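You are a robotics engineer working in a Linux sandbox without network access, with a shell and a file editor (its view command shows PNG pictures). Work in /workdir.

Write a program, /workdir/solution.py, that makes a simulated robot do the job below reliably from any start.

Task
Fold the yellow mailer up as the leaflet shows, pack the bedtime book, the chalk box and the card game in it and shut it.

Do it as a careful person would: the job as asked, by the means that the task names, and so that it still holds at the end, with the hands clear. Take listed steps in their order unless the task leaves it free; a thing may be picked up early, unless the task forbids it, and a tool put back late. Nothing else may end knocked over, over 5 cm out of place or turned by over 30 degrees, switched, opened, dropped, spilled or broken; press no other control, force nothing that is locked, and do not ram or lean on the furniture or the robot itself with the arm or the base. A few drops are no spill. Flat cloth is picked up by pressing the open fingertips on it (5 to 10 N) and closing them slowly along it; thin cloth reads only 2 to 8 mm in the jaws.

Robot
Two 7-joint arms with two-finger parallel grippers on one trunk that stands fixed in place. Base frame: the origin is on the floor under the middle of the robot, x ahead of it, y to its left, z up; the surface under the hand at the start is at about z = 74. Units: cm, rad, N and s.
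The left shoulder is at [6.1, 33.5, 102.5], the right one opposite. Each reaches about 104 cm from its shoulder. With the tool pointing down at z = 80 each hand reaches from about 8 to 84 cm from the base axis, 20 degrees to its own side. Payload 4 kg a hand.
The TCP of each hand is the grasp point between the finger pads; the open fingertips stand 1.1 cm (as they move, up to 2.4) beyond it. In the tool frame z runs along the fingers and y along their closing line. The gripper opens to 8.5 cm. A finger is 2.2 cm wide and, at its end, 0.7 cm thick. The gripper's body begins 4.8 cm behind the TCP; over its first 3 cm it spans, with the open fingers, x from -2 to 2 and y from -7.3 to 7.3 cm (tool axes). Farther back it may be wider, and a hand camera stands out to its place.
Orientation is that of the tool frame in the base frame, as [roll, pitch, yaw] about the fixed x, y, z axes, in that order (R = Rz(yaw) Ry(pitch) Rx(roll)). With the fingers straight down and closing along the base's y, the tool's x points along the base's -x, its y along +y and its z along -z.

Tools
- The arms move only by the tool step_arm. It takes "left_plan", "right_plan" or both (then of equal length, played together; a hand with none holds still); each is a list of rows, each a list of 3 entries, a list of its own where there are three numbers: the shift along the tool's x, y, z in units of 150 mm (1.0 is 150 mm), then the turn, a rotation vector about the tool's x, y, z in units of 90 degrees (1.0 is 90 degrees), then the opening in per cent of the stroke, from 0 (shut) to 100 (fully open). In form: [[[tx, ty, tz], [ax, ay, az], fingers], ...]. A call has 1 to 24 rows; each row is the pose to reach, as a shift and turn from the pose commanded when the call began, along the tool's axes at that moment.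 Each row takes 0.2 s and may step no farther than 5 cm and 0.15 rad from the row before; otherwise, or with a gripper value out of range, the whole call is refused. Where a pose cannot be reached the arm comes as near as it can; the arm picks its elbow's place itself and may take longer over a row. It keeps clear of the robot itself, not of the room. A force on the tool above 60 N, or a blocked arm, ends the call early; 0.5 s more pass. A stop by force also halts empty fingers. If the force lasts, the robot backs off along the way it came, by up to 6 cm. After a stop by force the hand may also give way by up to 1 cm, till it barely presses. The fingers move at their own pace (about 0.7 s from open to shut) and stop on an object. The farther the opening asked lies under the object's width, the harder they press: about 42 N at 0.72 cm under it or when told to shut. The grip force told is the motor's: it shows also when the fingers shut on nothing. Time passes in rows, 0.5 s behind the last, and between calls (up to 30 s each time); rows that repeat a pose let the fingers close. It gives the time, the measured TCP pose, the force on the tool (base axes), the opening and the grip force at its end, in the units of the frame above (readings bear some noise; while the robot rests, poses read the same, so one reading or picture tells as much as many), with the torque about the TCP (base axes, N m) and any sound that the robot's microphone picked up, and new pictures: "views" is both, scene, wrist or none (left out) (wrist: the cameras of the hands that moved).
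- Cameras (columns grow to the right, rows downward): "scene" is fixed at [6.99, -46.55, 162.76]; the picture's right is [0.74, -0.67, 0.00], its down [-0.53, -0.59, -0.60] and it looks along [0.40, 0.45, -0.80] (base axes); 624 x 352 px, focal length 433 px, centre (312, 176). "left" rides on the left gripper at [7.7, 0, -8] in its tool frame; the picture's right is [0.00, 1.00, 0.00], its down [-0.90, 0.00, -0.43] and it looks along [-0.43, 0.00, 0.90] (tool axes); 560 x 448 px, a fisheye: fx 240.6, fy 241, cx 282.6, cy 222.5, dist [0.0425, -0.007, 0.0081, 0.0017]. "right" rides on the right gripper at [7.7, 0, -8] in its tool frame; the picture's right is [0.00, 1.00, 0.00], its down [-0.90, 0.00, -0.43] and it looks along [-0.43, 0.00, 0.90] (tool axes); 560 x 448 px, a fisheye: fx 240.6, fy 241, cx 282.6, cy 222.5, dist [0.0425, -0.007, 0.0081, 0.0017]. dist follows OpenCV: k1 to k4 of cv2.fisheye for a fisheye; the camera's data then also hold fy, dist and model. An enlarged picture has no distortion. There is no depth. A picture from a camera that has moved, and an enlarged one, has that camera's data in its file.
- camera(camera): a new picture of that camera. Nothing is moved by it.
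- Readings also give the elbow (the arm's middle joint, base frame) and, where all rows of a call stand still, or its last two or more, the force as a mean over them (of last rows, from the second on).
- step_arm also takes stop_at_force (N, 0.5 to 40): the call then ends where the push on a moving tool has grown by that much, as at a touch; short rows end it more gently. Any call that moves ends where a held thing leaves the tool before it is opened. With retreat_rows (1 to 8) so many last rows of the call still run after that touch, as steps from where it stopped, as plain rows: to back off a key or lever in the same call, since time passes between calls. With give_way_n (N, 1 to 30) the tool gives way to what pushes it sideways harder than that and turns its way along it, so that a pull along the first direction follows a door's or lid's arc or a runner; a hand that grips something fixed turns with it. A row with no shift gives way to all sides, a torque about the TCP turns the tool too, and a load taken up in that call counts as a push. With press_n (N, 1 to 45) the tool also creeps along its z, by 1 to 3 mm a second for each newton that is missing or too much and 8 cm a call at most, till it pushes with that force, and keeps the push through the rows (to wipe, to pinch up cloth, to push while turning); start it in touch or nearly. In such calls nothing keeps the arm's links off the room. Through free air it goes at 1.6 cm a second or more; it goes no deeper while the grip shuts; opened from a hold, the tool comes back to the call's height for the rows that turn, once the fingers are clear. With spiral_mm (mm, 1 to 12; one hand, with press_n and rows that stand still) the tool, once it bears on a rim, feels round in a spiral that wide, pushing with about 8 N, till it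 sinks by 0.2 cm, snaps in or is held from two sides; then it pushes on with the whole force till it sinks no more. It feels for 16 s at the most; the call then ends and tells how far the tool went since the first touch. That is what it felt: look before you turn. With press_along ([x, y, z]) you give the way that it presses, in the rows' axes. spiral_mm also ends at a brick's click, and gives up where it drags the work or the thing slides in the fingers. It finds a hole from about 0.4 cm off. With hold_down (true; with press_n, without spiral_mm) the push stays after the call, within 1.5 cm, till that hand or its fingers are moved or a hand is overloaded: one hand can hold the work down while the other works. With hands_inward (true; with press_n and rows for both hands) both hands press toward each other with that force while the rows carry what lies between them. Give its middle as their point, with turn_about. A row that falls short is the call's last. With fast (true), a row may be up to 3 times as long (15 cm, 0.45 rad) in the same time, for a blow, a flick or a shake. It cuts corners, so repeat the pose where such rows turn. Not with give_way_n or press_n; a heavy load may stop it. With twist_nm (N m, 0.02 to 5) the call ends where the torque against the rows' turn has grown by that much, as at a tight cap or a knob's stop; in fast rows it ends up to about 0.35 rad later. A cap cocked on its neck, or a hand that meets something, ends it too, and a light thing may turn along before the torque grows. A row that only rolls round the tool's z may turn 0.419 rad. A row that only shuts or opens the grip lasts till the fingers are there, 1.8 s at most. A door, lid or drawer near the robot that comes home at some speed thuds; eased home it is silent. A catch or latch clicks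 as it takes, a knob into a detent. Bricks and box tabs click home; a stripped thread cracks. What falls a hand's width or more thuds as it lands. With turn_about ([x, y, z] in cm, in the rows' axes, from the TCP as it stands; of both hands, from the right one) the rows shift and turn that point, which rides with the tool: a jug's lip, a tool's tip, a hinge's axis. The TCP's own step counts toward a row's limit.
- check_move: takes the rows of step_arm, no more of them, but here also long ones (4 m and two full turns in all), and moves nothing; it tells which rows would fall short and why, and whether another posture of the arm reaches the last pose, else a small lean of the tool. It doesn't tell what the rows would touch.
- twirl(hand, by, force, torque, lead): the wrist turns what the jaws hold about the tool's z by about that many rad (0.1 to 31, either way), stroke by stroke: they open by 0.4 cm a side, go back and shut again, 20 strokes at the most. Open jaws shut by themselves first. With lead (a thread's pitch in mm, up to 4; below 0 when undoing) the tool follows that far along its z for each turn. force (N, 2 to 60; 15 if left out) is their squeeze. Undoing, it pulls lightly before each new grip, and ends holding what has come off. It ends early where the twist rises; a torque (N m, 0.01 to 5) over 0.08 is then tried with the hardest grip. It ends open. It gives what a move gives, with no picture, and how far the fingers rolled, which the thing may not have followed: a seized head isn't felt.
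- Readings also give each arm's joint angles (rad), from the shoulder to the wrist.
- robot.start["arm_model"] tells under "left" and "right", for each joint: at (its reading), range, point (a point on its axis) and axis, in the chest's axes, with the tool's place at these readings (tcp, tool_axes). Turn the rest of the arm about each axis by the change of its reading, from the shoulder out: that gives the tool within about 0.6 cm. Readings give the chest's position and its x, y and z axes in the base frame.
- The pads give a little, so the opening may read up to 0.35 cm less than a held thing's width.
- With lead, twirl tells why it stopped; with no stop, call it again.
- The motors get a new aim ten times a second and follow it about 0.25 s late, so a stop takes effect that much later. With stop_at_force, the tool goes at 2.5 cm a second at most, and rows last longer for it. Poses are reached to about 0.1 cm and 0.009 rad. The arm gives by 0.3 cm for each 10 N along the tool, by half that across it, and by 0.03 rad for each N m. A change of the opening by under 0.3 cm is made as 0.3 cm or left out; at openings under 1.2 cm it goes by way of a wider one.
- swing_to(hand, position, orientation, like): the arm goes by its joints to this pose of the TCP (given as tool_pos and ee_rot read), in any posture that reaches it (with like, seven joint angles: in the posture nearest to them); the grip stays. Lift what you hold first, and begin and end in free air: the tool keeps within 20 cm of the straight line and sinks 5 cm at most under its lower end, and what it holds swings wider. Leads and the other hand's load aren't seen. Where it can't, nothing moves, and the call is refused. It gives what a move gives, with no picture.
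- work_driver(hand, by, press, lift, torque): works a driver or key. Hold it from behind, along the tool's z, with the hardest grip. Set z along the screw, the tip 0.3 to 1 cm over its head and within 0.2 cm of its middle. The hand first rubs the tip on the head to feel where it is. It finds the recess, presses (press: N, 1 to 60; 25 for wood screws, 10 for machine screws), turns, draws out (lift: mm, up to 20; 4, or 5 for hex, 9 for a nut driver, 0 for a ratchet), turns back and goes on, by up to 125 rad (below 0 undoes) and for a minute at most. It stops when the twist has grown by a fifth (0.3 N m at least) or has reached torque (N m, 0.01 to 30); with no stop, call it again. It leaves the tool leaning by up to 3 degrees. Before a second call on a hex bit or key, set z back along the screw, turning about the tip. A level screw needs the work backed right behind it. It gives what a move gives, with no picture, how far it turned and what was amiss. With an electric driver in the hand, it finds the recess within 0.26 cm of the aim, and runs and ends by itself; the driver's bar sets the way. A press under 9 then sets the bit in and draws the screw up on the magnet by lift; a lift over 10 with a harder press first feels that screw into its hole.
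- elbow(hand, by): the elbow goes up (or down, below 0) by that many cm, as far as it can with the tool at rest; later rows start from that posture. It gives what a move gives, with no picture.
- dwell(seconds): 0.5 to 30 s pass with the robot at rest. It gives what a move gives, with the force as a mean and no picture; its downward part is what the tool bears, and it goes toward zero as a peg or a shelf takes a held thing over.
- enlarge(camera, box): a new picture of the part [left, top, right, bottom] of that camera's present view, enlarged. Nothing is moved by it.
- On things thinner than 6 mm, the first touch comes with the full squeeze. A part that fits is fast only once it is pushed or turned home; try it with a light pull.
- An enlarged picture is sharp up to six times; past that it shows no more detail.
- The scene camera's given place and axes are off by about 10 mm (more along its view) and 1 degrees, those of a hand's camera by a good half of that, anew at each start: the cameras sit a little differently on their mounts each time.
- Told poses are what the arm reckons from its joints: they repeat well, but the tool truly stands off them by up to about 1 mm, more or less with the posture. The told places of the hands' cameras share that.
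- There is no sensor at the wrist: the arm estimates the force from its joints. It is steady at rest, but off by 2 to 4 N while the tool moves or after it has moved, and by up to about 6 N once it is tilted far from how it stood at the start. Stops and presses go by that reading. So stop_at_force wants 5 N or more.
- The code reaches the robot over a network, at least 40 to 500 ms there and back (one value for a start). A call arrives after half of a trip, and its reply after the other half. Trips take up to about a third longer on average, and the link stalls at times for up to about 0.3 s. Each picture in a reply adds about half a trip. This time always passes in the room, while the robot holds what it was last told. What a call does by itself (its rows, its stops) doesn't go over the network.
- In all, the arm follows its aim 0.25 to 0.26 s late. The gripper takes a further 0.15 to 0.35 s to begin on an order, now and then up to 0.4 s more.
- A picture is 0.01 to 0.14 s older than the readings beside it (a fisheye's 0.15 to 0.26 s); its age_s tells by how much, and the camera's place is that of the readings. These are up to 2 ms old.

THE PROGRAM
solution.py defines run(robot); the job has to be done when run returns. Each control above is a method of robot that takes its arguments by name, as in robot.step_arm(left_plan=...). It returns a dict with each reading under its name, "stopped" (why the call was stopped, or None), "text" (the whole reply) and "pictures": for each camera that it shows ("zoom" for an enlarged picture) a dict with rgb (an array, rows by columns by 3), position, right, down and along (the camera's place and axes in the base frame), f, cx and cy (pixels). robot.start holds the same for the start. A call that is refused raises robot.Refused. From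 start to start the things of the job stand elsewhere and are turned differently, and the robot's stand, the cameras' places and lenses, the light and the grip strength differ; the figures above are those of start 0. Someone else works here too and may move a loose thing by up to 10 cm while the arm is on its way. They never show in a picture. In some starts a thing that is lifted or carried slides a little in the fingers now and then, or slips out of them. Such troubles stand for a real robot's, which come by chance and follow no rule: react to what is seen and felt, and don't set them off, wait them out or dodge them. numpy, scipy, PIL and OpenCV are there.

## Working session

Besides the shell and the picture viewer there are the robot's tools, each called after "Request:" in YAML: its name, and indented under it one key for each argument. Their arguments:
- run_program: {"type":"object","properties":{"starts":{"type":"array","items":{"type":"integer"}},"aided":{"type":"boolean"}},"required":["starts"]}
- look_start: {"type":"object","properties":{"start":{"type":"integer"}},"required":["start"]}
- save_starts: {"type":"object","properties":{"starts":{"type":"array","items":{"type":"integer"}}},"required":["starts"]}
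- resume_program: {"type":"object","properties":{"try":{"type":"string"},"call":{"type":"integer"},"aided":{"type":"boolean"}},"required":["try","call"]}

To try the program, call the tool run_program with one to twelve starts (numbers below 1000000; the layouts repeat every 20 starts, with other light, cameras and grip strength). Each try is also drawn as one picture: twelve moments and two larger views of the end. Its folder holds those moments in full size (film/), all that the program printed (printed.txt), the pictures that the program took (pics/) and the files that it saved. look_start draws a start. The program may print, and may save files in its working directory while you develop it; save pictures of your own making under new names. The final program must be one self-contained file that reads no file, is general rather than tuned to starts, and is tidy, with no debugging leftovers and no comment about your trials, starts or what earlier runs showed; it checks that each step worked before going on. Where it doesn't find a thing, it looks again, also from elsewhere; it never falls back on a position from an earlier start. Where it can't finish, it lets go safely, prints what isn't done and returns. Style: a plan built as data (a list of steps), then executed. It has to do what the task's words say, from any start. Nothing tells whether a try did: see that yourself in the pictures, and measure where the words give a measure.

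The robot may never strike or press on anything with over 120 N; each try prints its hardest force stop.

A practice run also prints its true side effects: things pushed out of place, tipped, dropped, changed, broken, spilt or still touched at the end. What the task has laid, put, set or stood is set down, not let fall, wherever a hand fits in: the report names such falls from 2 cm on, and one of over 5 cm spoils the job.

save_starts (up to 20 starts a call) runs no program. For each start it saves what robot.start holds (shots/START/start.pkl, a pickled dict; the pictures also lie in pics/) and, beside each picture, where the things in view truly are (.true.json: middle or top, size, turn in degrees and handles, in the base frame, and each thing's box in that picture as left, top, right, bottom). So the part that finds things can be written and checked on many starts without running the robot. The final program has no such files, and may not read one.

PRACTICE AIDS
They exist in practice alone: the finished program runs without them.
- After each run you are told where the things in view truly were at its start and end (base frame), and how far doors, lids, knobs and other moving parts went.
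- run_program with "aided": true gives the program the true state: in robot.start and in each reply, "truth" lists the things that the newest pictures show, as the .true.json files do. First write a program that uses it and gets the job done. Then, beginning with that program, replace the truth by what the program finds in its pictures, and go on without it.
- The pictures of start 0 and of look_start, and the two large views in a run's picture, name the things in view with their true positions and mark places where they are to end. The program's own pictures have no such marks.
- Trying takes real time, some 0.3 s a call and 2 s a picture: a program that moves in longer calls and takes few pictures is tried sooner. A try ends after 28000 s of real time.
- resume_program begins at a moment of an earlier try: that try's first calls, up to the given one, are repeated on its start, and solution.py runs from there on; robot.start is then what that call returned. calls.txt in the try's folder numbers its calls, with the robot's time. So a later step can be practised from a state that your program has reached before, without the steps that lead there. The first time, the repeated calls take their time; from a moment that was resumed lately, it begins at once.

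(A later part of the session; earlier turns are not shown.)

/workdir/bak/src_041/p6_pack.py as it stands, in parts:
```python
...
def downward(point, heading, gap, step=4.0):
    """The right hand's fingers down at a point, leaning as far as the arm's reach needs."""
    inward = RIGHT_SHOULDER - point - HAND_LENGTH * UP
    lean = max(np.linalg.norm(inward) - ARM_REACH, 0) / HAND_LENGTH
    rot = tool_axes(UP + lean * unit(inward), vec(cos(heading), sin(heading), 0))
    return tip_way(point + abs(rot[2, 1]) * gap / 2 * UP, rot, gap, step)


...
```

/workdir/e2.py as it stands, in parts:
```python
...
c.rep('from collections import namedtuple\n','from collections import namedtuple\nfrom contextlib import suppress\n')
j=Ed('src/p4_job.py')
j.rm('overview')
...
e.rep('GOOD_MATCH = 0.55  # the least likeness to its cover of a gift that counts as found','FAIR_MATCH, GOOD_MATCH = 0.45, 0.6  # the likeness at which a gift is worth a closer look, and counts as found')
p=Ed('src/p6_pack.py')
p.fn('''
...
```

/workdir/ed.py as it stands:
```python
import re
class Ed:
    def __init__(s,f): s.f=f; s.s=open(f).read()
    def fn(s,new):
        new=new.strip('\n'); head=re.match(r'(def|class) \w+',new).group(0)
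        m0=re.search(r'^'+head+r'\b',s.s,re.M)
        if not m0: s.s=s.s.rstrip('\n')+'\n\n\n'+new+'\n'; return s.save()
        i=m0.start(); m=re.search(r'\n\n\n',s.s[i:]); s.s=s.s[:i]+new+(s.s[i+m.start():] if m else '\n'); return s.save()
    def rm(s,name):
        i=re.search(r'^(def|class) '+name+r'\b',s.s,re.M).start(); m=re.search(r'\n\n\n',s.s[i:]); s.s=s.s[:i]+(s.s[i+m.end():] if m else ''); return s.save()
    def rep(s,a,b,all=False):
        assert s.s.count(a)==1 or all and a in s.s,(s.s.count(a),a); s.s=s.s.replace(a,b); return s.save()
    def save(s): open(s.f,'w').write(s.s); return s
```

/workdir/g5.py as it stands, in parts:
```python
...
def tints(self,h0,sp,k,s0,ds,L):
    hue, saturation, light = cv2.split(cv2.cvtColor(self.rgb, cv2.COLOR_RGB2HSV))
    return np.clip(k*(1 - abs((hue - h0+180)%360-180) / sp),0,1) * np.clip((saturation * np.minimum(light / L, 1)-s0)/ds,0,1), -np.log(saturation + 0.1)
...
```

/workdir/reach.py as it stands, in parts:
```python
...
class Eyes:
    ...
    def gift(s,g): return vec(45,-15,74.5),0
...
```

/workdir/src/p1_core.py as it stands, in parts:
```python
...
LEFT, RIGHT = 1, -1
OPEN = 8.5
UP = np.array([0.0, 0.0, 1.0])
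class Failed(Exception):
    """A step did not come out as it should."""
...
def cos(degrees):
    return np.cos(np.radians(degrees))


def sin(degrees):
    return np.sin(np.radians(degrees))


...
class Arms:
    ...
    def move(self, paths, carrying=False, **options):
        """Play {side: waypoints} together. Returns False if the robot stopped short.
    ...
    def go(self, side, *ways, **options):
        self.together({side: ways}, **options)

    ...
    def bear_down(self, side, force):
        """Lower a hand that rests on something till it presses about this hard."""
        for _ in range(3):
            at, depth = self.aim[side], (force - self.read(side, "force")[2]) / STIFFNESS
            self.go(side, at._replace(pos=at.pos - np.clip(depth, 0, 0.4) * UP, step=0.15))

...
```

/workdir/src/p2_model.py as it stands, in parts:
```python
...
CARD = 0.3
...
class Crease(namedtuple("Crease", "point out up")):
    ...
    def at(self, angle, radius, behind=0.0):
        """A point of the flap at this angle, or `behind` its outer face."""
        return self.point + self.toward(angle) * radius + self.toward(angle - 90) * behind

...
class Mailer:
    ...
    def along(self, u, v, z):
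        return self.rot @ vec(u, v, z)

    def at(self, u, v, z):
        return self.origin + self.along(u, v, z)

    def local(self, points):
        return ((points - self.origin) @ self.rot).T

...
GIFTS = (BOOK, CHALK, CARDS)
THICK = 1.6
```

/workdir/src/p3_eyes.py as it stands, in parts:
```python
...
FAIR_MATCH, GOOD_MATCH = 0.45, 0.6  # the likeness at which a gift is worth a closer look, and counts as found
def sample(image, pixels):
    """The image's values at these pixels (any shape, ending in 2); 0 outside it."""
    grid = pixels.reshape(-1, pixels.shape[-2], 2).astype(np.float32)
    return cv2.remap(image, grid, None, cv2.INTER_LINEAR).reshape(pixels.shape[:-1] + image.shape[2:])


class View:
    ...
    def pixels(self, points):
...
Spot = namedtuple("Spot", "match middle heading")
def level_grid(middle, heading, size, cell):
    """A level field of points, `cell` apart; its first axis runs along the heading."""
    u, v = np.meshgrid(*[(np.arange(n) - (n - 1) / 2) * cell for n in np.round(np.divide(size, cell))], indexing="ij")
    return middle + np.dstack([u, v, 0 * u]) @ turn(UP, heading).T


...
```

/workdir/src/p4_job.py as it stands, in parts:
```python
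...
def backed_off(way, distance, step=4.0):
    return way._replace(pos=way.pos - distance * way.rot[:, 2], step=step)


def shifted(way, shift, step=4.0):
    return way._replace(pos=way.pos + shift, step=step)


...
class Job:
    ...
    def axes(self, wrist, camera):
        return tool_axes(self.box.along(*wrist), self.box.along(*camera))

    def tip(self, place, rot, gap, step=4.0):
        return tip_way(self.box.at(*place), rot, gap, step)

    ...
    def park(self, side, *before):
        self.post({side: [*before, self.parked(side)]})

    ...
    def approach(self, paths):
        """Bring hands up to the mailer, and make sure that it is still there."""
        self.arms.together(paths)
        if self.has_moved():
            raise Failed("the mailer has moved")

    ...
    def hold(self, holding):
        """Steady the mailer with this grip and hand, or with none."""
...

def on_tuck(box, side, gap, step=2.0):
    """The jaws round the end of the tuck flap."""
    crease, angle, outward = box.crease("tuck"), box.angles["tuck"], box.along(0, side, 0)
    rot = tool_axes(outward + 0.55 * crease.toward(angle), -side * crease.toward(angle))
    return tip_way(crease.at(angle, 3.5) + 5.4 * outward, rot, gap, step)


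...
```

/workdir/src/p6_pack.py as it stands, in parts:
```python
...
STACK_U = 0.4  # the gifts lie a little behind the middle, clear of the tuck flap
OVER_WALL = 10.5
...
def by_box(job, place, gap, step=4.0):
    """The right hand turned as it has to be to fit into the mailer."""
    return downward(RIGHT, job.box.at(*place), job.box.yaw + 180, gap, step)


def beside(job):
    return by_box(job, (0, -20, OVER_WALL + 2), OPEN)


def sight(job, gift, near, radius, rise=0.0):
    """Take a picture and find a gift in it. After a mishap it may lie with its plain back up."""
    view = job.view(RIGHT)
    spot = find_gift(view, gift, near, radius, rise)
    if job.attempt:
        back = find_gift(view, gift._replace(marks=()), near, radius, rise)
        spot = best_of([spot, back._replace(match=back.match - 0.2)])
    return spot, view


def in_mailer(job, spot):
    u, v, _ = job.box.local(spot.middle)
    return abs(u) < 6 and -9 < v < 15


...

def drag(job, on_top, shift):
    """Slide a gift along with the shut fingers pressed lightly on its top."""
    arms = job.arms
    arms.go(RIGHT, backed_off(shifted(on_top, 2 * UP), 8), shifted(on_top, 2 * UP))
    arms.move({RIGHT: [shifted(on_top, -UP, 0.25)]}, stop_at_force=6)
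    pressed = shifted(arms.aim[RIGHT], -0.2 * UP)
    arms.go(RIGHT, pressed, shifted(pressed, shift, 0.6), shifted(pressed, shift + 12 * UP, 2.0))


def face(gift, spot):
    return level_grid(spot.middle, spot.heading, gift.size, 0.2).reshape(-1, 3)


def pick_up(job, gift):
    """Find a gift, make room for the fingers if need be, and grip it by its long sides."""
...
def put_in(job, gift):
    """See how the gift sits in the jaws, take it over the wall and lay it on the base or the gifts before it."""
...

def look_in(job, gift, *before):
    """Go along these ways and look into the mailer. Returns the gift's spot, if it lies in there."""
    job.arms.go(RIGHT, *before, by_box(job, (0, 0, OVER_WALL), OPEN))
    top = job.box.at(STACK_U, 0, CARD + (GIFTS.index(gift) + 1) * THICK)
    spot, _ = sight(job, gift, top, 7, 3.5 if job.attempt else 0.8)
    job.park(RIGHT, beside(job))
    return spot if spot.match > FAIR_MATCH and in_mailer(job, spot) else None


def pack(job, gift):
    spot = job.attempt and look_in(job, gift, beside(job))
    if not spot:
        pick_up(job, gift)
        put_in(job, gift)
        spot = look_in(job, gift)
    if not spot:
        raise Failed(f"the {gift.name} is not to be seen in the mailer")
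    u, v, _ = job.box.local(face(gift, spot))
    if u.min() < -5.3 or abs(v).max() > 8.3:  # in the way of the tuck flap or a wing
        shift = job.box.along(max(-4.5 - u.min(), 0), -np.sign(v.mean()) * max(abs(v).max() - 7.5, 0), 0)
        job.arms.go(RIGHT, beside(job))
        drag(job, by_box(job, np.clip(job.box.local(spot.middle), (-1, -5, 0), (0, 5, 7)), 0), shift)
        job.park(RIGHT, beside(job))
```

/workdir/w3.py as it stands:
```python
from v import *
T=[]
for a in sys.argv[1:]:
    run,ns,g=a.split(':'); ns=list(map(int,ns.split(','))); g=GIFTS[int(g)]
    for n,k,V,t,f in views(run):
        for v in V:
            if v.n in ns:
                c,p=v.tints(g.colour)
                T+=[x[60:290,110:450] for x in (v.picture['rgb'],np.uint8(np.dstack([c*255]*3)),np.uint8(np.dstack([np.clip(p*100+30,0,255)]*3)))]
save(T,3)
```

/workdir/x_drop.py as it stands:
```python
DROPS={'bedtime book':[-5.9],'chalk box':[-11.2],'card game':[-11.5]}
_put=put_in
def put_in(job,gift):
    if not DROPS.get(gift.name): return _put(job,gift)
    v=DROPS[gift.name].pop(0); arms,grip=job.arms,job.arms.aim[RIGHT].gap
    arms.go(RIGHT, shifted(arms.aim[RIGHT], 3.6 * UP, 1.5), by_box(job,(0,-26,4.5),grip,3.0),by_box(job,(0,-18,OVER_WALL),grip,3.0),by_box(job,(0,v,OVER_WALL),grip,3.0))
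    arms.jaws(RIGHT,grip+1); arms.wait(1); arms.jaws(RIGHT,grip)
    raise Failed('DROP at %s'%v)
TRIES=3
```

```bash
cd /workdir && grep -v "SYNC\|clear_hands\|recover\|put_in:4\|pick_up:1[67]\|seek:4\|close_in:2" runs/047_start3/log.txt | cut -c1-170 | tail -n +12 | head -170
```

```text
[166] pick_up:18 t390 R[3 1 1] g5.6 e135 (47.5 20.6 0.0 0 t0)   
[167] put_in:3 t395 R[ 3 -1 -2] g5.6 e128 (47.5 20.6 0.0 0 t0)  bedt[48.0, 14.6, 85.1] y90 t0  
pack the bedtime book: DROP at -5.9
LOOK2 (47.5 20.5 0.1) q0.97 err [-0.03, -0.07] 0.1 
[176] look_in:2 t412 R[ 3 -1 -1] g8.5 e122 (47.5 20.6 0.0 0 t0)   
GIFT bedt 0.77 [47.8 14.7 75.8] 180 err [-0.1  0.1 -0.1]
GIFT bedt 0.51 [47.7 14.8 76.1] 1 err [-0.2  0.2  0.2]
[178] look_in:5 t418 R[4 0 3] g8.5 e141 (47.5 20.6 0.0 0 t0)   
[179] pack:11 t421 R[3 0 1] g8.5 e135 (47.5 20.6 0.0 0 t0)   
[180] drag:3 t423 R[ 2 -1  0] g0.0 e124 (47.5 20.6 0.0 0 t0)   
[181] drag:4 t426 R[3 0 3] g0.0 e123 (47.5 20.6 0.0 0 t0)  !["stopped in row 11 (right hand): the force on the tool changed by as much as was asked; the commanded pose no
[182] drag:6 t430 R[3 1 0] g0.0 e127 (47.5 20.7 0.0 0 t0)   
[183] pack:13 t434 R[ 1 -1  1] g8.5 e141 (47.5 20.7 0.0 0 t0)   
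LOOK2 (47.4 20.6 0.0) q0.97 err [-0.06, -0.09] 0.0 
STEP 13 pack the chalk box
GIFT chal 0.79 [ 50.5 -16.6  76. ] 297 err [-0.1 -0.  -0.1]
GIFT chal 0.83 [ 50.5 -16.5  76. ] 297 err [-0.1  0.1 -0.1]
[190] close_in:5 t445 R[ 2 -1  1] g8.5 e134 (47.5 20.7 0.0 0 t0)   
GIFT chal 0.82 [ 50.6 -16.5  76.1] 297 err [-0.   0.1 -0. ]
GIFT card 0.72 [ 58.4 -12.4  76.1] 298 err [-0.1  0.2 -0. ]
[194] pick_up:18 t452 R[1 0 2] g4.8 e133 (47.5 20.7 0.0 0 t0)   
[195] put_in:3 t456 R[2 0 1] g4.8 e131 (47.5 20.7 0.0 0 t0)  chal[48.1, 9.4, 84.9] y0 t0  
pack the chalk box: DROP at -11.2
LOOK2 (47.5 20.7 0.0) q0.97 err [-0.03, -0.13] 0.0 
[204] look_in:2 t474 R[-1  1  1] g8.5 e122 (47.5 20.8 0.0 0 t0)   
GIFT chal 0.34 [40.4 15.1 79. ] 273 err [-7.6  8.1  3.4]
GIFT chal 0.12 [44.2 10.6 79. ] 110 err [-3.8  3.6  3.4]
[206] look_in:5 t480 R[ 2 -2  2] g8.5 e141 (47.5 20.8 0.0 0 t0)   
GIFT chal 0.62 [47.8  3.9 76. ] 2 err [-0.2 -3.1  0.4]
GIFT chal 0.90 [47.6  6.7 76. ] 3 err [-0.4 -0.3  0.4]
[209] drag:3 t490 R[2 0 2] g0.0 e131 (47.5 20.8 0.0 0 t0)   
[210] drag:4 t493 R[0 0 2] g0.0 e129 (47.5 20.8 0.0 0 t0)  !["stopped in row 12 (right hand): the force on the tool changed by as much as was asked; the commanded pose no
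[211] drag:6 t499 R[0 0 1] g0.0 e137 (47.5 20.8 0.0 0 t0)  chal[48.1, 0.0, 74.8] y0 t180  
GIFT chal 0.62 [47.7  2.7 76. ] 180 err [-0.4  2.7  0.4]
GIFT chal 0.93 [47.7 -0.  76. ] 0 err [-0.4 -0.   0.4]
[214] close_in:5 t507 R[ 2 -1  2] g8.5 e132 (47.5 20.8 0.0 0 t0)   
GIFT chal 0.64 [47.4 -2.6 76.2] -1 err [-0.7 -2.6  0.6]
GIFT chal 0.93 [47.4  0.1 76.1] 180 err [-0.7  0.1  0.5]
GIFT card 0.47 [55.6 -9.1 76.1] 334 err [-2.9  3.5  0. ]
[218] pick_up:18 t514 R[3 1 2] g4.8 e130 (47.5 20.8 0.0 0 t0)   
GIFT chal 0.55 [47.7 -2.6 79.8] 180 err [-0.9  2.6  0.6]
GIFT chal 0.86 [47.7 -5.1 79.7] 181 err [-0.9  0.1  0.5]
LOOK1 (47.5 20.6 0.1) q0.96 err [0.01, -0.22] 0.1 
[222] lay_down:3 t521 R[1 0 3] g4.8 e120 (47.5 20.8 0.0 0 t0) lbe=89 chal[48.8, 20.7, 78.2] y0 t180  
[223] lay_down:4 t523 R[3 0 0] g4.8 e119 (47.5 20.8 0.0 0 t0)  chal[48.8, 20.7, 75.6] y0 t180  
[224] lay_down:5 t525 R[ 3 -1  1] g6.3 e119 (47.5 20.8 0.0 0 t0)  chal[48.8, 20.8, 75.1] y0 t180  
[225] lay_down:6 t526 R[ 4 -1  2] g6.3 e122 (47.5 20.8 0.0 0 t0)   
[226] look_in:2 t528 R[ 4 -1  2] g8.5 e122 (47.5 20.8 0.0 0 t0)   
GIFT chal 0.46 [47.4 18.3 77.3] 2 err [-1.4 -2.5  1.4]
GIFT chal 0.95 [48.8 20.7 75.6] 180 err [-0.  -0.1 -0.3]
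[228] look_in:5 t534 R[ 1 -1  3] g8.5 e141 (47.5 20.8 0.0 0 t0)   
LOOK2 (47.5 20.7 0.0) q0.98 err [-0.02, -0.13] 0.0 
STEP 14 pack the card game
GIFT card 0.54 [ 56.5 -13.5  76. ] 117 err [-2.  -0.9 -0.1]
GIFT card 0.69 [ 58.4 -12.6  76. ] 297 err [-0.1 -0.  -0.1]
GIFT card 0.69 [ 58.4 -12.6  76. ] 297 err [-0.1  0.  -0.1]
[237] close_in:5 t549 R[1 1 1] g8.5 e130 (47.5 20.8 0.0 0 t0)   
GIFT card 0.83 [ 58.4 -12.4  76.2] 297 err [-0.1  0.2  0.1]
[241] pick_up:18 t555 R[1 0 0] g5.6 e128 (47.5 20.8 0.0 0 t0)   
[242] put_in:3 t560 R[ 2 -1 -1] g5.6 e130 (47.5 20.8 0.0 0 t0)  card[48.1, 9.2, 84.7] y0 t0  
pack the card game: DROP at -11.5
LOOK2 (47.5 20.7 0.0) q0.98 err [-0.02, -0.1] 0.0 
[251] look_in:2 t578 R[2 0 1] g8.5 e122 (47.5 20.8 0.0 0 t0)   
GIFT card 0.33 [40.5 12.5 77.3] 274 err [-7.3  6.5  1.7]
GIFT card 0.41 [47.9  4.6 75.7] 24 err [ 0.1 -1.4  0.1]
[253] look_in:5 t585 R[2 0 0] g8.5 e141 (47.5 20.8 0.0 0 t0)   
GIFT card 0.60 [47.4  2.5 76. ] -2 err [-0.4 -3.5  0.4]
GIFT card 0.92 [47.5  5.8 76. ] 178 err [-0.3 -0.2  0.4]
[256] drag:3 t594 R[1 0 1] g0.0 e130 (47.5 20.8 0.0 0 t0)   
[257] drag:4 t598 R[ 4 -1  2] g0.0 e128   !["stopped in row 12 (right hand): the force on the tool changed by as much as was asked; the commanded pose now lies on the row
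[258] drag:6 t603 R[2 1 2] g0.0 e137 (47.5 20.8 0.0 0 t0)  card[47.7, -0.4, 74.8] y3 t180  
GIFT card 0.61 [47.   2.9 76. ] 184 err [-0.7  3.3  0.4]
GIFT card 0.93 [47.1 -0.2 76. ] 3 err [-0.6  0.2  0.4]
[261] close_in:5 t611 R[2 2 1] g8.5 e132 (47.5 20.8 0.0 0 t0)   
GIFT card 0.65 [46.8  2.7 76.1] 183 err [-0.9  3.1  0.5]
GIFT card 0.92 [47.2 -0.3 75.8] 183 err [-0.5  0.1  0.2]
[265] pick_up:18 t617 R[3 0 0] g5.6 e130 (47.5 20.8 0.0 0 t0)   
GIFT card 0.52 [47.5 -2.4 80.2] 180 err [-1.   2.9  0.7]
GIFT card 0.88 [47.8 -5.3 79.8] -1 err [-0.7 -0.   0.3]
LOOK1 (47.5 20.6 0.0) q0.96 err [0.01, -0.2] 0.0 
[269] lay_down:3 t624 R[ 1 -3  0] g5.6 e120 (47.5 20.8 0.0 0 t0)  card[48.7, 20.7, 80.1] y0 t180  
[270] lay_down:4 t627 R[3 0 1] g5.6 e119 (47.5 20.8 0.0 0 t0)  card[48.6, 20.7, 77.6] y0 t180  
[271] lay_down:5 t628 R[3 0 2] g7.1 e119 (47.5 20.8 0.0 0 t0)  card[48.6, 20.7, 76.7] y0 t180  
[272] lay_down:6 t630 R[ 2  0 -2] g7.1 e122 (47.5 20.8 0.0 0 t0)   
[273] look_in:2 t631 R[ 1 -1  1] g8.5 e122 (47.5 20.8 0.0 0 t0)   
GIFT card 0.57 [46.9 17.9 79.3] 0 err [-1.7 -2.8  1.8]
GIFT card 0.94 [48.3 20.7 77.5] 180 err [-0.3 -0.   0. ]
[275] look_in:5 t637 R[1 1 2] g8.5 e141 (47.5 20.8 0.0 0 t0)   
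LOOK2 (47.5 20.7 0.0) q0.97 err [-0.03, -0.11] 0.0 
```

```bash
cd /workdir
cat > e1.py <<'E'
from ed import Ed
e=Ed('src/p6_pack.py')
e.rep('back.match - 0.2','back.match - 0.12')
e.rep('''    arms.go(RIGHT, pressed, shifted(pressed, shift, 0.6), shifted(pressed, shift + 12 * UP, 2.0))''','''    arms.go(RIGHT, pressed, pressed, pressed, shifted(pressed, shift, 0.6))
    arms.go(RIGHT, shifted(pressed, shift + 12 * UP, 2.0))''')
E
python3 e1.py; sed -i "s/^DROPS=.*/DROPS={'bedtime book':[-5.9],'chalk box':[-8.6],'card game':[-9.3]}/" x_drop.py; ./rs 043_start3 12 18 x_drop.py
```

```text
 152
```

Request:
resume_program:
  try: "043_start3"
  call: 152
  aided: true

```text
start 3: the program ran to its end; ended at 581 s after 104 calls; force stops 0; side effects: gift book was dropped, not set down; gift chalks was dropped, not set down; gift cards was dropped, not set down; bedtime book was let fall 10 cm into its place; chalk box was let fall 8 cm into its place; card game was let fall 5 cm into its place; picture: runs/048_start3/film.png
truly, at the start (base frame, cm): yellow mailer middle [44.0, 18.5, 74.1], turned -79.0 degrees; bedtime book middle [42.8, -20.6, 75.3], turned 27.0 degrees; yellow mailer inside top [44.4, 18.6, 74.3], turned -79.0 degrees; chalk box middle [50.6, -16.6, 75.3], turned -63.0 degrees; card game middle [58.5, -12.6, 75.3], turned -63.0 degrees; gift tray middle [50.6, -16.6, 74.5], turned -63.0 degrees; yellow mailer back wall middle [53.7, 20.4, 74.1], turned to -0.0 degrees (shut 90.0, open 0.0); yellow mailer left back ear middle [51.2, 32.4, 74.1], turned to 0.0 degrees (shut 90.0, open 0.0); yellow mailer left outer wall middle [41.5, 31.8, 74.1], turned to 0.0 degrees (shut 90.0, open 0.0); yellow mailer left wall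 top middle [40.8, 35.7, 74.1], turned to 0.0 degrees (shut 90.0, open 0.0); yellow mailer right inner wall middle [48.0, -2.5, 74.1], turned to 0.0 degrees (shut 90.0, open 0.0); yellow mailer lid middle [63.1, 22.2, 74.1], turned to 0.0 degrees (shut 90.0, open 0.0); yellow mailer left lid wing middle [61.0, 33.4, 74.1], turned to 0.0 degrees (shut 90.0, open 0.0); yellow mailer front wall middle [34.4, 16.7, 74.1], turned to 0.0 degrees (shut 90.0, open 0.0); yellow mailer left front ear middle [32.2, 28.7, 74.1], turned to -0.0 degrees (shut 90.0, open 0.0); yellow mailer left inner wall middle [40.0, 39.5, 74.1], turned to 0.0 degrees (shut 90.0, open 0.0)
truly, at the end (base frame, cm): yellow mailer middle [47.6, 20.8, 74.1], turned -90.0 degrees; bedtime book middle [48.0, 14.8, 75.1], turned 89.0 degrees; yellow mailer inside top [48.0, 20.8, 74.3], turned -90.0 degrees; chalk box middle [46.4, 16.7, 76.7], turned 2.0 degrees; card game middle [48.2, 14.1, 78.7], turned 2.0 degrees; yellow mailer left lid wing middle [53.8, 32.2, 87.5], turned to 0.0 degrees (shut 90.0, open 0.0); yellow mailer left wall top middle [47.6, 30.3, 81.4], turned to 93.0 degrees (shut 90.0, open 0.0); yellow mailer tuck flap middle [53.9, 20.8, 96.7], turned to -0.0 degrees (shut 90.0, open 0.0); yellow mailer left outer wall middle [47.6, 30.6, 77.8], turned to 89.6 degrees (shut 90.0, open 0.0); yellow mailer left inner wall middle [47.6, 29.9, 77.8], turned to 86.5 degrees (shut 90.0, open 0.0); yellow mailer left back ear middle [51.0, 30.3, 77.7], turned to 89.6 degrees (shut 90.0, open 0.0); yellow mailer lid middle [53.8, 20.8, 87.4], turned to 0.2 degrees (shut 90.0, open 0.0); gift tray middle [50.6, -16.6, 74.5], turned -63.0 degrees; yellow mailer front wall middle [41.4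, 20.8, 77.8], turned to 90.0 degrees (shut 90.0, open 0.0); yellow mailer back wall middle [53.8, 20.8, 77.8], turned to 89.5 degrees (shut 90.0, open 0.0); yellow mailer right lid wing middle [54.3, 9.4, 87.5], turned to -11.3 degrees (shut 90.0, open 0.0)
truly, parts that move: yellow mailer back wall turns from 90 (shut) to 0 (open) degrees: -0 at the start, -0 to 89.5 on the way, 89.5 at the end; yellow mailer left back ear turns from 90 (shut) to 0 (open) degrees: 0 at the start, 0 to 89.6 on the way, 89.6 at the end; yellow mailer left outer wall turns from 90 (shut) to 0 (open) degrees: 0 at the start, 0 to 89.6 on the way, 89.6 at the end; yellow mailer left wall top turns from 90 (shut) to 0 (open) degrees: 0 at the start, 0 to 93 on the way, 93 at the end; yellow mailer right inner wall turns from 90 (shut) to 0 (open) degrees: 0 at the start, 0 to 98.9 on the way, 98.6 at the end; yellow mailer lid turns from 90 (shut) to 0 (open) degrees: 0 at the start, 0 to 0.4 on the way, 0.2 at the end; yellow mailer left lid wing turns from 90 (shut) to 0 (open) degrees: 0 at the start, 0 to 0 on the way, 0 at the end; yellow mailer front wall turns from 90 (shut) to 0 (open) degrees: 0 at the start, 0 to 90.1 on the way, 90 at the end
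```

```bash
cd /workdir && grep -v "SYNC\|clear_hands\|recover\|put_in:4\|pick_up:1[67]\|seek:4\|close_in:2\|LOOK\|fold_wing\|by_tuck\|let_go\|bend_tuck" runs/048_start3/log.txt | cut -c1-170 | tail -n +12 | head -120
```

```text
GIFT bedt 0.75 [47.8 14.6 75.8] 179 err [-0.2  0.  -0.1]
GIFT bedt 0.49 [47.7 14.7 76.1] 180 err [-0.3  0.1  0.2]
[178] look_in:5 t419 R[ 2 -1  3] g8.5 e141 (47.5 20.6 0.0 0 t0)   
[179] pack:11 t422 R[2 1 2] g8.5 e135 (47.5 20.6 0.0 0 t0)   
[180] drag:3 t424 R[1 0 2] g0.0 e124 (47.5 20.6 0.0 0 t0)   
[181] drag:4 t427 R[ 2 -1  1] g0.0 e123 (47.6 20.6 0.0 0 t0)  !["stopped in row 12 (right hand): the force on the tool changed by as much as was asked; the commanded pose
[182] drag:6 t429 R[ 2 -1  4] g0.0 e123 (47.6 20.8 0.0 0 t0)   
[183] drag:7 t431 R[2 0 0] g0.0 e127 (47.6 20.8 0.0 0 t0)   
[184] pack:13 t435 R[ 2 -1  2] g8.5 e141 (47.6 20.8 0.0 0 t0)   
STEP 13 pack the chalk box
GIFT chal 0.79 [ 50.5 -16.7  76. ] 297 err [-0.1 -0.1 -0.1]
GIFT chal 0.83 [ 50.6 -16.5  76. ] 297 err [-0.   0.1 -0.1]
[191] close_in:5 t445 R[3 1 1] g8.5 e134 (47.6 20.8 0.0 0 t0)   
GIFT chal 0.82 [ 50.6 -16.5  76. ] 297 err [-0.   0.1 -0.1]
GIFT card 0.72 [ 58.5 -12.4  76. ] 298 err [-0.   0.2 -0.1]
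[195] pick_up:18 t452 R[ 1 -1  2] g4.8 e132 (47.6 20.8 0.0 0 t0)   
[196] put_in:3 t457 R[1 0 1] g4.8 e129 (47.6 20.8 0.0 0 t0)  chal[48.1, 12.0, 85.2] y0 t0  
pack the chalk box: DROP at -8.6
[205] look_in:2 t473 R[-1  0  1] g8.5 e122 (47.6 20.8 0.0 0 t0)   
GIFT chal 0.40 [40.3 16.2 81. ] 272 err [-6.1 -0.4  3.5]
GIFT chal 0.93 [46.8 16.4 76.7] 2 err [ 0.4 -0.2 -0.8]
[207] look_in:5 t479 R[2 1 0] g8.5 e141 (47.6 20.8 0.0 0 t0)   
STEP 14 pack the card game
GIFT card 0.54 [ 56.5 -13.5  76. ] 117 err [-2.  -0.9 -0.1]
GIFT card 0.72 [ 58.4 -12.6  76. ] 298 err [-0.1  0.  -0.1]
GIFT card 0.71 [ 58.4 -12.5  76. ] 297 err [-0.1  0.1 -0.1]
[216] close_in:5 t496 R[3 0 2] g8.5 e130 (47.6 20.8 0.0 0 t0)   
GIFT card 0.82 [ 58.3 -12.4  76.2] 298 err [-0.2  0.2  0.1]
[220] pick_up:18 t502 R[ 2 -1  2] g5.6 e128 (47.6 20.8 0.0 0 t0)   
[221] put_in:3 t506 R[3 0 1] g5.6 e129 (47.6 20.8 0.0 0 t0)  card[48.3, 11.5, 84.9] y0 t0  
pack the card game: DROP at -9.3
[230] look_in:2 t522 R[ 2 -2  1] g8.5 e122 (47.6 20.8 0.0 0 t0)   
GIFT card 0.38 [53.9 12.4 77.8] 360 err [ 5.7 -1.7 -1.7]
GIFT card 0.42 [49.6 12.5 75.6] 198 err [ 1.4 -1.6 -3.9]
[232] look_in:5 t528 R[ 2 -1  2] g8.5 e141 (47.6 20.8 0.0 0 t0)   
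GIFT card 0.40 [48.4 19.4 76. ] 182 err [ 0.2  5.3 -3.5]
GIFT card 0.64 [48.6 17.2 76. ] -4 err [ 0.4  3.1 -3.5]
GIFT card 0.41 [55.3 -5.5 76. ] 207 err [  7.1 -19.6  -3.5]
GIFT card 0.11 [57.4 -8.3 76. ] 27 err [  9.2 -22.4  -3.5]
GIFT card 0.37 [54.7 -5.9 76. ] 207 err [  6.5 -20.   -3.5]
GIFT card 0.08 [56.4 -8.8 76. ] 206 err [  8.2 -22.9  -3.5]
GIFT card 0.42 [ 38.6 -25.2  76. ] 298 err [ -9.6 -39.3  -3.5]
GIFT card 0.36 [ 41.  -18.9  76. ] 208 err [ -7.2 -33.   -3.5]
pack the card game: the card game is not to be seen on the table
[245] look_in:2 t555 R[ 2 -1  1] g8.5 e122 (47.6 20.8 0.0 0 t0)   
GIFT card 0.42 [55.3 11.5 75.6] 2 err [ 7.1 -2.6 -3.9]
GIFT card 0.43 [49.7 12.8 75.6] 22 err [ 1.5 -1.3 -3.9]
[247] look_in:5 t561 R[ 3 -1  1] g8.5 e141 (47.6 20.8 0.0 0 t0)   
GIFT card 0.42 [ 38.6 -25.2  76. ] 297 err [ -9.6 -39.3  -3.5]
GIFT card 0.36 [ 41.  -18.8  76. ] 28 err [ -7.2 -32.9  -3.5]
GIFT card 0.40 [48.4 19.4 76. ] 183 err [ 0.2  5.3 -3.5]
GIFT card 0.64 [48.5 17.1 76. ] -4 err [ 0.3  3.  -3.5]
GIFT card 0.42 [55.4 -5.4 76. ] 208 err [  7.2 -19.5  -3.5]
GIFT card 0.12 [57.2 -8.4 76. ] 27 err [  9.  -22.5  -3.5]
GIFT card 0.36 [54.8 -6.  76. ] 207 err [  6.6 -20.1  -3.5]
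GIFT card 0.06 [56.4 -8.9 76. ] 28 err [  8.2 -23.   -3.5]
pack the card game: the card game is not to be seen on the table
Not done
```

```bash
cd /workdir && sed -i 's/x\[60:290,110:450\]/x[100:330,110:450]/' w3.py && python3 w3.py 048_start3:231:2 048_start3:206:1
```

```text
(no output)
```

View /workdir/pics/a.png

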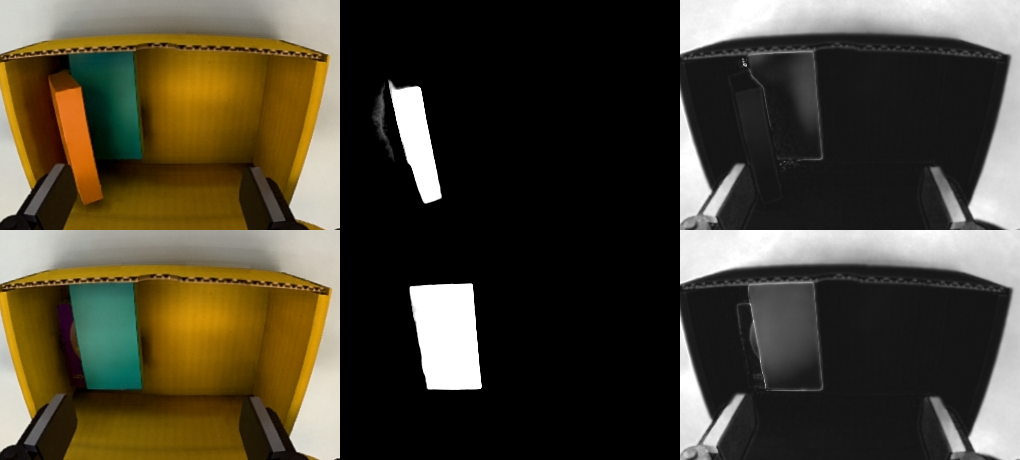

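```bash
cd /workdir && cat > e1.py <<'E'
from ed import Ed
e=Ed('src/p6_pack.py')
e.fn('''
def drag(job, on_top, shift):
    """Slide a gift along with the shut fingers pressed lightly on its top."""
    arms, above = job.arms, shifted(on_top, 4.5 * UP)
    arms.go(RIGHT, backed_off(above, 7), above)
    arms.move({RIGHT: [shifted(on_top, -2.5 * UP, 0.3)]}, stop_at_force=6)
    pressed = shifted(arms.aim[RIGHT], -0.25 * UP)
    arms.go(RIGHT, pressed, pressed, pressed, shifted(pressed, shift, 0.6))
    arms.go(RIGHT, shifted(pressed, shift + 12 * UP, 2.0))
''')
e.fn('''
def look_in(job, gift, *before):
    """Go along these ways and look into the mailer. Returns the gift's spot, if it is in there."""
    job.arms.go(RIGHT, *before, by_box(job, (0, 0, OVER_WALL), OPEN))
    top = job.box.at(STACK_U, 0, CARD + (GIFTS.index(gift) + 1) * THICK)
    spot, view = sight(job, gift, top, 7, 3.5 if job.attempt else 0.8)
    job.park(RIGHT, beside(job))
    if spot.match > GOOD_MATCH and in_mailer(job, spot):
        return spot
    inside = level_grid(top, job.box.yaw, (11, 18), 0.5)  # of a gift that leans, only the colour tells
    coloured = inside[sample(view.tints(gift.colour)[0], view.pixels(inside)) > 0.5]
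    return Spot(0, coloured.mean(0), job.box.yaw) if len(coloured) > 30 else None


def clear_flaps(job, gift, spot):
    """Draw a packed gift toward the middle if it lies where the tuck flap or a wing has to go."""
    u, v, z = job.box.local(face(gift, spot))
    if u.min() < -5.1 or abs(v).max() > 8.3:
        shift = job.box.along(max(-4 - u.min(), 0), -np.sign(v.mean()) * max(abs(v).max() - 7, 0), 0)
        job.arms.go(RIGHT, downward(RIGHT, job.box.at(-4, -20, 16), job.box.yaw + 90, 0))
        drag(job, downward(RIGHT, job.box.at(-1, np.clip(v.mean(), -6, 6), z.mean()), job.box.yaw + 90, 0), shift)
        job.park(RIGHT, shifted(job.arms.aim[RIGHT], job.box.along(-4, 0, 0)))
''')
e.fn('''
def pack(job, gift):
    spot = job.attempt and look_in(job, gift, beside(job))  # it may have slipped into the mailer
    if not spot:
        pick_up(job, gift)
        put_in(job, gift)
        spot = look_in(job, gift)
    if not spot:
        raise Failed(f"the {gift.name} is not to be seen in the mailer")
    clear_flaps(job, gift, spot)
''')
E
python3 e1.py; ./rs 043_start3 12 18 x_drop.py
```

```text
 152
```

Request:
resume_program:
  try: "043_start3"
  call: 152
  aided: true

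```text
start 3: the program ran to its end; ended at 582 s after 104 calls; force stops 0; side effects: gift book was dropped, not set down; gift chalks was dropped, not set down; bedtime book was let fall 10 cm into its place; chalk box was let fall 7 cm into its place; card game was let fall 3 cm into its place; picture: runs/049_start3/film.png
truly, at the start (base frame, cm): yellow mailer middle [44.0, 18.5, 74.1], turned -79.0 degrees; bedtime book middle [42.8, -20.6, 75.3], turned 27.0 degrees; yellow mailer inside top [44.4, 18.6, 74.3], turned -79.0 degrees; chalk box middle [50.6, -16.6, 75.3], turned -63.0 degrees; card game middle [58.5, -12.6, 75.3], turned -63.0 degrees; gift tray middle [50.6, -16.6, 74.5], turned -63.0 degrees; yellow mailer back wall middle [53.7, 20.4, 74.1], turned to -0.0 degrees (shut 90.0, open 0.0); yellow mailer left back ear middle [51.2, 32.4, 74.1], turned to 0.0 degrees (shut 90.0, open 0.0); yellow mailer left outer wall middle [41.5, 31.8, 74.1], turned to 0.0 degrees (shut 90.0, open 0.0); yellow mailer left wall top middle [40.8, 35.7, 74.1], turned to 0.0 degrees (shut 90.0, open 0.0); yellow mailer right inner wall middle [48.0, -2.5, 74.1], turned to 0.0 degrees (shut 90.0, open 0.0); yellow mailer lid middle [63.1, 22.2, 74.1], turned to 0.0 degrees (shut 90.0, open 0.0); yellow mailer left lid wing middle [61.0, 33.4, 74.1], turned to 0.0 degrees (shut 90.0, open 0.0); yellow mailer front wall middle [34.4, 16.7, 74.1], turned to 0.0 degrees (shut 90.0, open 0.0); yellow mailer left front ear middle [32.2, 28.7, 74.1], turned to -0.0 degrees (shut 90.0, open 0.0); yellow mailer left inner wall middle [40.0, 39.5, 74.1], turned to 0.0 degrees (shut 90.0, open 0.0)
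truly, at the end (base frame, cm): yellow mailer middle [47.5, 20.9, 74.1], turned -90.0 degrees; bedtime book middle [48.0, 15.0, 75.1], turned 91.0 degrees; yellow mailer inside top [47.9, 20.9, 74.3], turned -90.0 degrees; chalk box middle [47.8, 16.1, 76.7], turned -1.0 degrees; card game middle [48.1, 13.0, 80.2], turned 0.0 degrees; yellow mailer left lid wing middle [53.8, 32.4, 87.5], turned to 0.0 degrees (shut 90.0, open 0.0); yellow mailer left wall top middle [47.6, 30.5, 81.4], turned to 93.0 degrees (shut 90.0, open 0.0); yellow mailer tuck flap middle [53.8, 20.9, 96.7], turned to -0.0 degrees (shut 90.0, open 0.0); yellow mailer left outer wall middle [47.6, 30.8, 77.8], turned to 89.6 degrees (shut 90.0, open 0.0); yellow mailer left inner wall middle [47.6, 30.1, 77.8], turned to 86.4 degrees (shut 90.0, open 0.0); yellow mailer left back ear middle [51.0, 30.4, 77.7], turned to 89.5 degrees (shut 90.0, open 0.0); yellow mailer lid middle [53.8, 20.9, 87.4], turned to 0.4 degrees (shut 90.0, open 0.0); gift tray middle [50.6, -16.6, 74.5], turned -63.0 degrees; yellow mailer front wall middle [41.4, 20.9, 77.8], turned to 90.0 degrees (shut 90.0, open 0.0); yellow mailer back wall middle [53.7, 20.9, 77.8], turned to 89.4 degrees (shut 90.0, open 0.0); yellow mailer right lid wing middle [54.3, 9.5, 87.5], turned to -11.3 degrees (shut 90.0, open 0.0)
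truly, parts that move: yellow mailer back wall turns from 90 (shut) to 0 (open) degrees: -0 at the start, -0 to 89.4 on the way, 89.4 at the end; yellow mailer left back ear turns from 90 (shut) to 0 (open) degrees: 0 at the start, 0 to 89.5 on the way, 89.5 at the end; yellow mailer left outer wall turns from 90 (shut) to 0 (open) degrees: 0 at the start, 0 to 89.6 on the way, 89.6 at the end; yellow mailer left wall top turns from 90 (shut) to 0 (open) degrees: 0 at the start, 0 to 93 on the way, 93 at the end; yellow mailer right inner wall turns from 90 (shut) to 0 (open) degrees: 0 at the start, 0 to 98.9 on the way, 98.3 at the end; yellow mailer lid turns from 90 (shut) to 0 (open) degrees: 0 at the start, 0 to 0.4 on the way, 0.4 at the end; yellow mailer left lid wing turns from 90 (shut) to 0 (open) degrees: 0 at the start, 0 to 0 on the way, 0 at the end; yellow mailer front wall turns from 90 (shut) to 0 (open) degrees: 0 at the start, 0 to 90.1 on the way, 90 at the end
```

```bash
cd /workdir && grep "drag\|clear_flaps\|DROP\|shut\|^pack\|^fold\|Not\|put_in:3\|stopped" runs/049_start3/log.txt | cut -c1-190 | head -70; grep -A2 "look_in:2" runs/049_start3/log.txt | grep GIFT
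```

```text
[167] put_in:3 t394 R[ 4  0 -2] g5.6 e127 (47.5 20.6 0.0 0 t0)  bedt[48.0, 14.6, 85.1] y90 t0  
pack the bedtime book: DROP at -5.9
[179] clear_flaps:5 t419 R[3 1 1] g0.0 e137 (47.5 20.6 0.0 0 t0)   
[180] drag:3 t421 R[2 0 1] g0.0 e126 (47.5 20.6 0.0 0 t0)   
[181] drag:4 t425 R[ 1 -1  1] g0.0 e124 (47.5 20.6 0.0 0 t0)  !["stopped in row 18 (right hand): the force on the tool changed by as much as was asked; the commanded pose now lies on the row
[182] drag:6 t427 R[ 1 -1  4] g0.0 e123 (47.5 21.0 0.0 0 t0)  bedt[48.0, 15.0, 75.1] y91 t0  
[183] drag:7 t429 R[2 0 1] g0.0 e127 (47.5 21.0 0.0 0 t0)   
[184] clear_flaps:7 t432 R[ 2 -2  0] g8.5 e141 (47.5 21.0 0.0 0 t0)   
[196] put_in:3 t454 R[ 4 -1  0] g4.8 e129 (47.5 21.0 0.0 0 t0)  chal[48.0, 12.3, 85.0] y0 t0  
pack the chalk box: DROP at -8.6
[221] put_in:3 t506 R[ 2 -2  2] g5.6 e129 (47.5 20.9 0.0 0 t0)  card[48.3, 11.6, 84.7] y0 t0  
pack the card game: DROP at -9.3
pack the card game: the card game is not to be seen on the table
pack the card game: the card game is not to be seen on the table
Not done
GIFT bedt 0.76 [47.9 14.7 75.8] 181 err [-0.1 -0.  -0.1]
GIFT bedt 0.51 [47.8 14.8 76.1] 181 err [-0.2  0.1  0.2]
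GIFT chal 0.34 [46.7 16.2 78.6] 359 err [-1.2  0.1  1.1]
GIFT chal 0.94 [47.9 16.  77.2] 0 err [-0.  -0.1 -0.3]
GIFT card 0.35 [45.7 11.8 77.4] 127 err [-2.4 -1.2 -3.6]
GIFT card 0.42 [48.  12.  80.1] 362 err [-0.1 -1.  -0.9]
GIFT card 0.35 [45.7 11.9 77.4] 123 err [-2.4 -1.1 -3.6]
GIFT card 0.41 [47.9 12.1 80.2] 362 err [-0.2 -0.9 -0.8]
```

```bash
cd /workdir && cat > e1.py <<'E'
from ed import Ed
e=Ed('src/p6_pack.py')
e.fn('''
def drag(job, on_top, shift):
    """Slide a gift along with the shut fingers pressed lightly on its top."""
    arms, above = job.arms, shifted(on_top, 4.5 * UP)
    arms.go(RIGHT, backed_off(above, 7), above)
    arms.move({RIGHT: [shifted(on_top, -2.5 * UP, 0.3)]}, stop_at_force=6)
    arms.bear_down(RIGHT, 10)
    arms.go(RIGHT, shifted(arms.aim[RIGHT], shift, 0.6))
    arms.go(RIGHT, shifted(arms.aim[RIGHT], 12 * UP, 2.0))
''')
e.fn('''
def clear_flaps(job, gift, spot):
    """Draw a packed gift toward the middle if it lies where the tuck flap or a wing has to go."""
    u, v, z = job.box.local(face(gift, spot))
    if u.min() < -5.1 or abs(v).max() > 8.3:
        shift = job.box.along(max(-4 - u.min(), 0), -np.sign(v.mean()) * max(abs(v).max() - 7, 0), 0)
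        job.hold((by_wall, LEFT))
        job.arms.go(RIGHT, beside(job))
        drag(job, by_box(job, (-0.5, np.clip(v.mean(), -5, 5), z.mean()), 0), shift)
        job.park(RIGHT, beside(job))
''')
e=Ed('src/p4_job.py')
e.rep('''def on_tuck(''','''def by_wall(job, side):
    """Bear down on a side wall."""
    on_top = job.tip((-1, 8.6 * side, 8.1), job.axes((0, side * sin(30), cos(30)), (0, -side, 0)), 0, 0.5)
    job.approach({side: [backed_off(on_top, 4)]})
    job.arms.go(side, shifted(on_top, UP, 1.5), on_top)
    job.arms.bear_down(side, 18)


def on_tuck(''')
E
python3 e1.py; sed -i "s/^DROPS=.*/DROPS={'bedtime book':[-5.9],'chalk box':[],'card game':[-8.5]}/" x_drop.py;  ./rs 043_start3 12 18 x_drop.py; python3 w3.py 049_start3:231:2
```

```text
 152
```

Request:
resume_program:
  try: "043_start3"
  call: 152
  aided: true

```text
start 3: the program ran to its end; ended at 827 s after 214 calls; force stops 1, the hardest at 74 N; side effects: gift book was dropped, not set down; bedtime book was let fall 10 cm into its place; card game was let fall 4 cm into its place; picture: runs/050_start3/film.png
truly, at the start (base frame, cm): yellow mailer middle [44.0, 18.5, 74.1], turned -79.0 degrees; bedtime book middle [42.8, -20.6, 75.3], turned 27.0 degrees; yellow mailer inside top [44.4, 18.6, 74.3], turned -79.0 degrees; chalk box middle [50.6, -16.6, 75.3], turned -63.0 degrees; card game middle [58.5, -12.6, 75.3], turned -63.0 degrees; gift tray middle [50.6, -16.6, 74.5], turned -63.0 degrees; yellow mailer back wall middle [53.7, 20.4, 74.1], turned to -0.0 degrees (shut 90.0, open 0.0); yellow mailer left back ear middle [51.2, 32.4, 74.1], turned to 0.0 degrees (shut 90.0, open 0.0); yellow mailer left outer wall middle [41.5, 31.8, 74.1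], turned to 0.0 degrees (shut 90.0, open 0.0); yellow mailer left wall top middle [40.8, 35.7, 74.1], turned to 0.0 degrees (shut 90.0, open 0.0); yellow mailer right inner wall middle [48.0, -2.5, 74.1], turned to 0.0 degrees (shut 90.0, open 0.0); yellow mailer lid middle [63.1, 22.2, 74.1], turned to 0.0 degrees (shut 90.0, open 0.0); yellow mailer left lid wing middle [61.0, 33.4, 74.1], turned to 0.0 degrees (shut 90.0, open 0.0); yellow mailer front wall middle [34.4, 16.7, 74.1], turned to 0.0 degrees (shut 90.0, open 0.0); yellow mailer left front ear middle [32.2, 28.7, 74.1], turned to -0.0 degrees (shut 90.0, open 0.0); yellow mailer left inner wall middle [40.0, 39.5, 74.1], turned to 0.0 degrees (shut 90.0, open 0.0)
truly, at the end (base frame, cm): yellow mailer middle [46.7, 20.1, 74.1], turned -85.0 degrees; bedtime book middle [48.4, 16.0, 75.1], turned 95.0 degrees; chalk box middle [47.5, 21.3, 75.1], turned 4.0 degrees; yellow mailer right lid wing middle [46.9, 11.4, 82.4], turned to 89.2 degrees (shut 90.0, open 0.0); yellow mailer left lid wing middle [45.5, 28.4, 82.4], turned to 96.7 degrees (shut 90.0, open 0.0); yellow mailer left wall top middle [45.9, 29.6, 81.4], turned to 92.7 degrees (shut 90.0, open 0.0); yellow mailer right wall top middle [47.5, 10.6, 81.5], turned to 81.9 degrees (shut 90.0, open 0.0); yellow mailer left outer wall middle [45.8, 29.9, 77.8], turned to 89.6 degrees (shut 90.0, open 0.0); yellow mailer right outer wall middle [47.5, 10.3, 77.8], turned to 89.7 degrees (shut 90.0, open 0.0); yellow mailer right inner wall middle [47.5, 11.0, 77.9], turned to 97.4 degrees (shut 90.0, open 0.0); yellow mailer tuck flap middle [39.5, 19.5, 87.3], turned to 45.0 degrees (shut 90.0, open 0.0); yellow mailer lid middle [47.7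, 20.2, 84.7], turned to 55.9 degrees (shut 90.0, open 0.0); gift tray middle [50.6, -16.6, 74.5], turned -63.0 degrees; yellow mailer front wall middle [40.6, 19.6, 77.8], turned to 91.0 degrees (shut 90.0, open 0.0)
truly, parts that move: yellow mailer back wall turns from 90 (shut) to 0 (open) degrees: -0 at the start, -0 to 91.1 on the way, 91 at the end; yellow mailer left back ear turns from 90 (shut) to 0 (open) degrees: 0 at the start, 0 to 89.6 on the way, 89.6 at the end; yellow mailer left outer wall turns from 90 (shut) to 0 (open) degrees: 0 at the start, 0 to 90.3 on the way, 89.6 at the end; yellow mailer left wall top turns from 90 (shut) to 0 (open) degrees: 0 at the start, 0 to 93 on the way, 92.7 at the end; yellow mailer right inner wall turns from 90 (shut) to 0 (open) degrees: 0 at the start, 0 to 98.9 on the way, 97.4 at the end; yellow mailer lid turns from 90 (shut) to 0 (open) degrees: 0 at the start, -14.7 to 87.9 on the way, 55.9 at the end; yellow mailer left lid wing turns from 90 (shut) to 0 (open) degrees: 0 at the start, -0.5 to 162.7 on the way, 96.7 at the end; yellow mailer front wall turns from 90 (shut) to 0 (open) degrees: 0 at the start, 0 to 91.1 on the way, 91 at the end
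```

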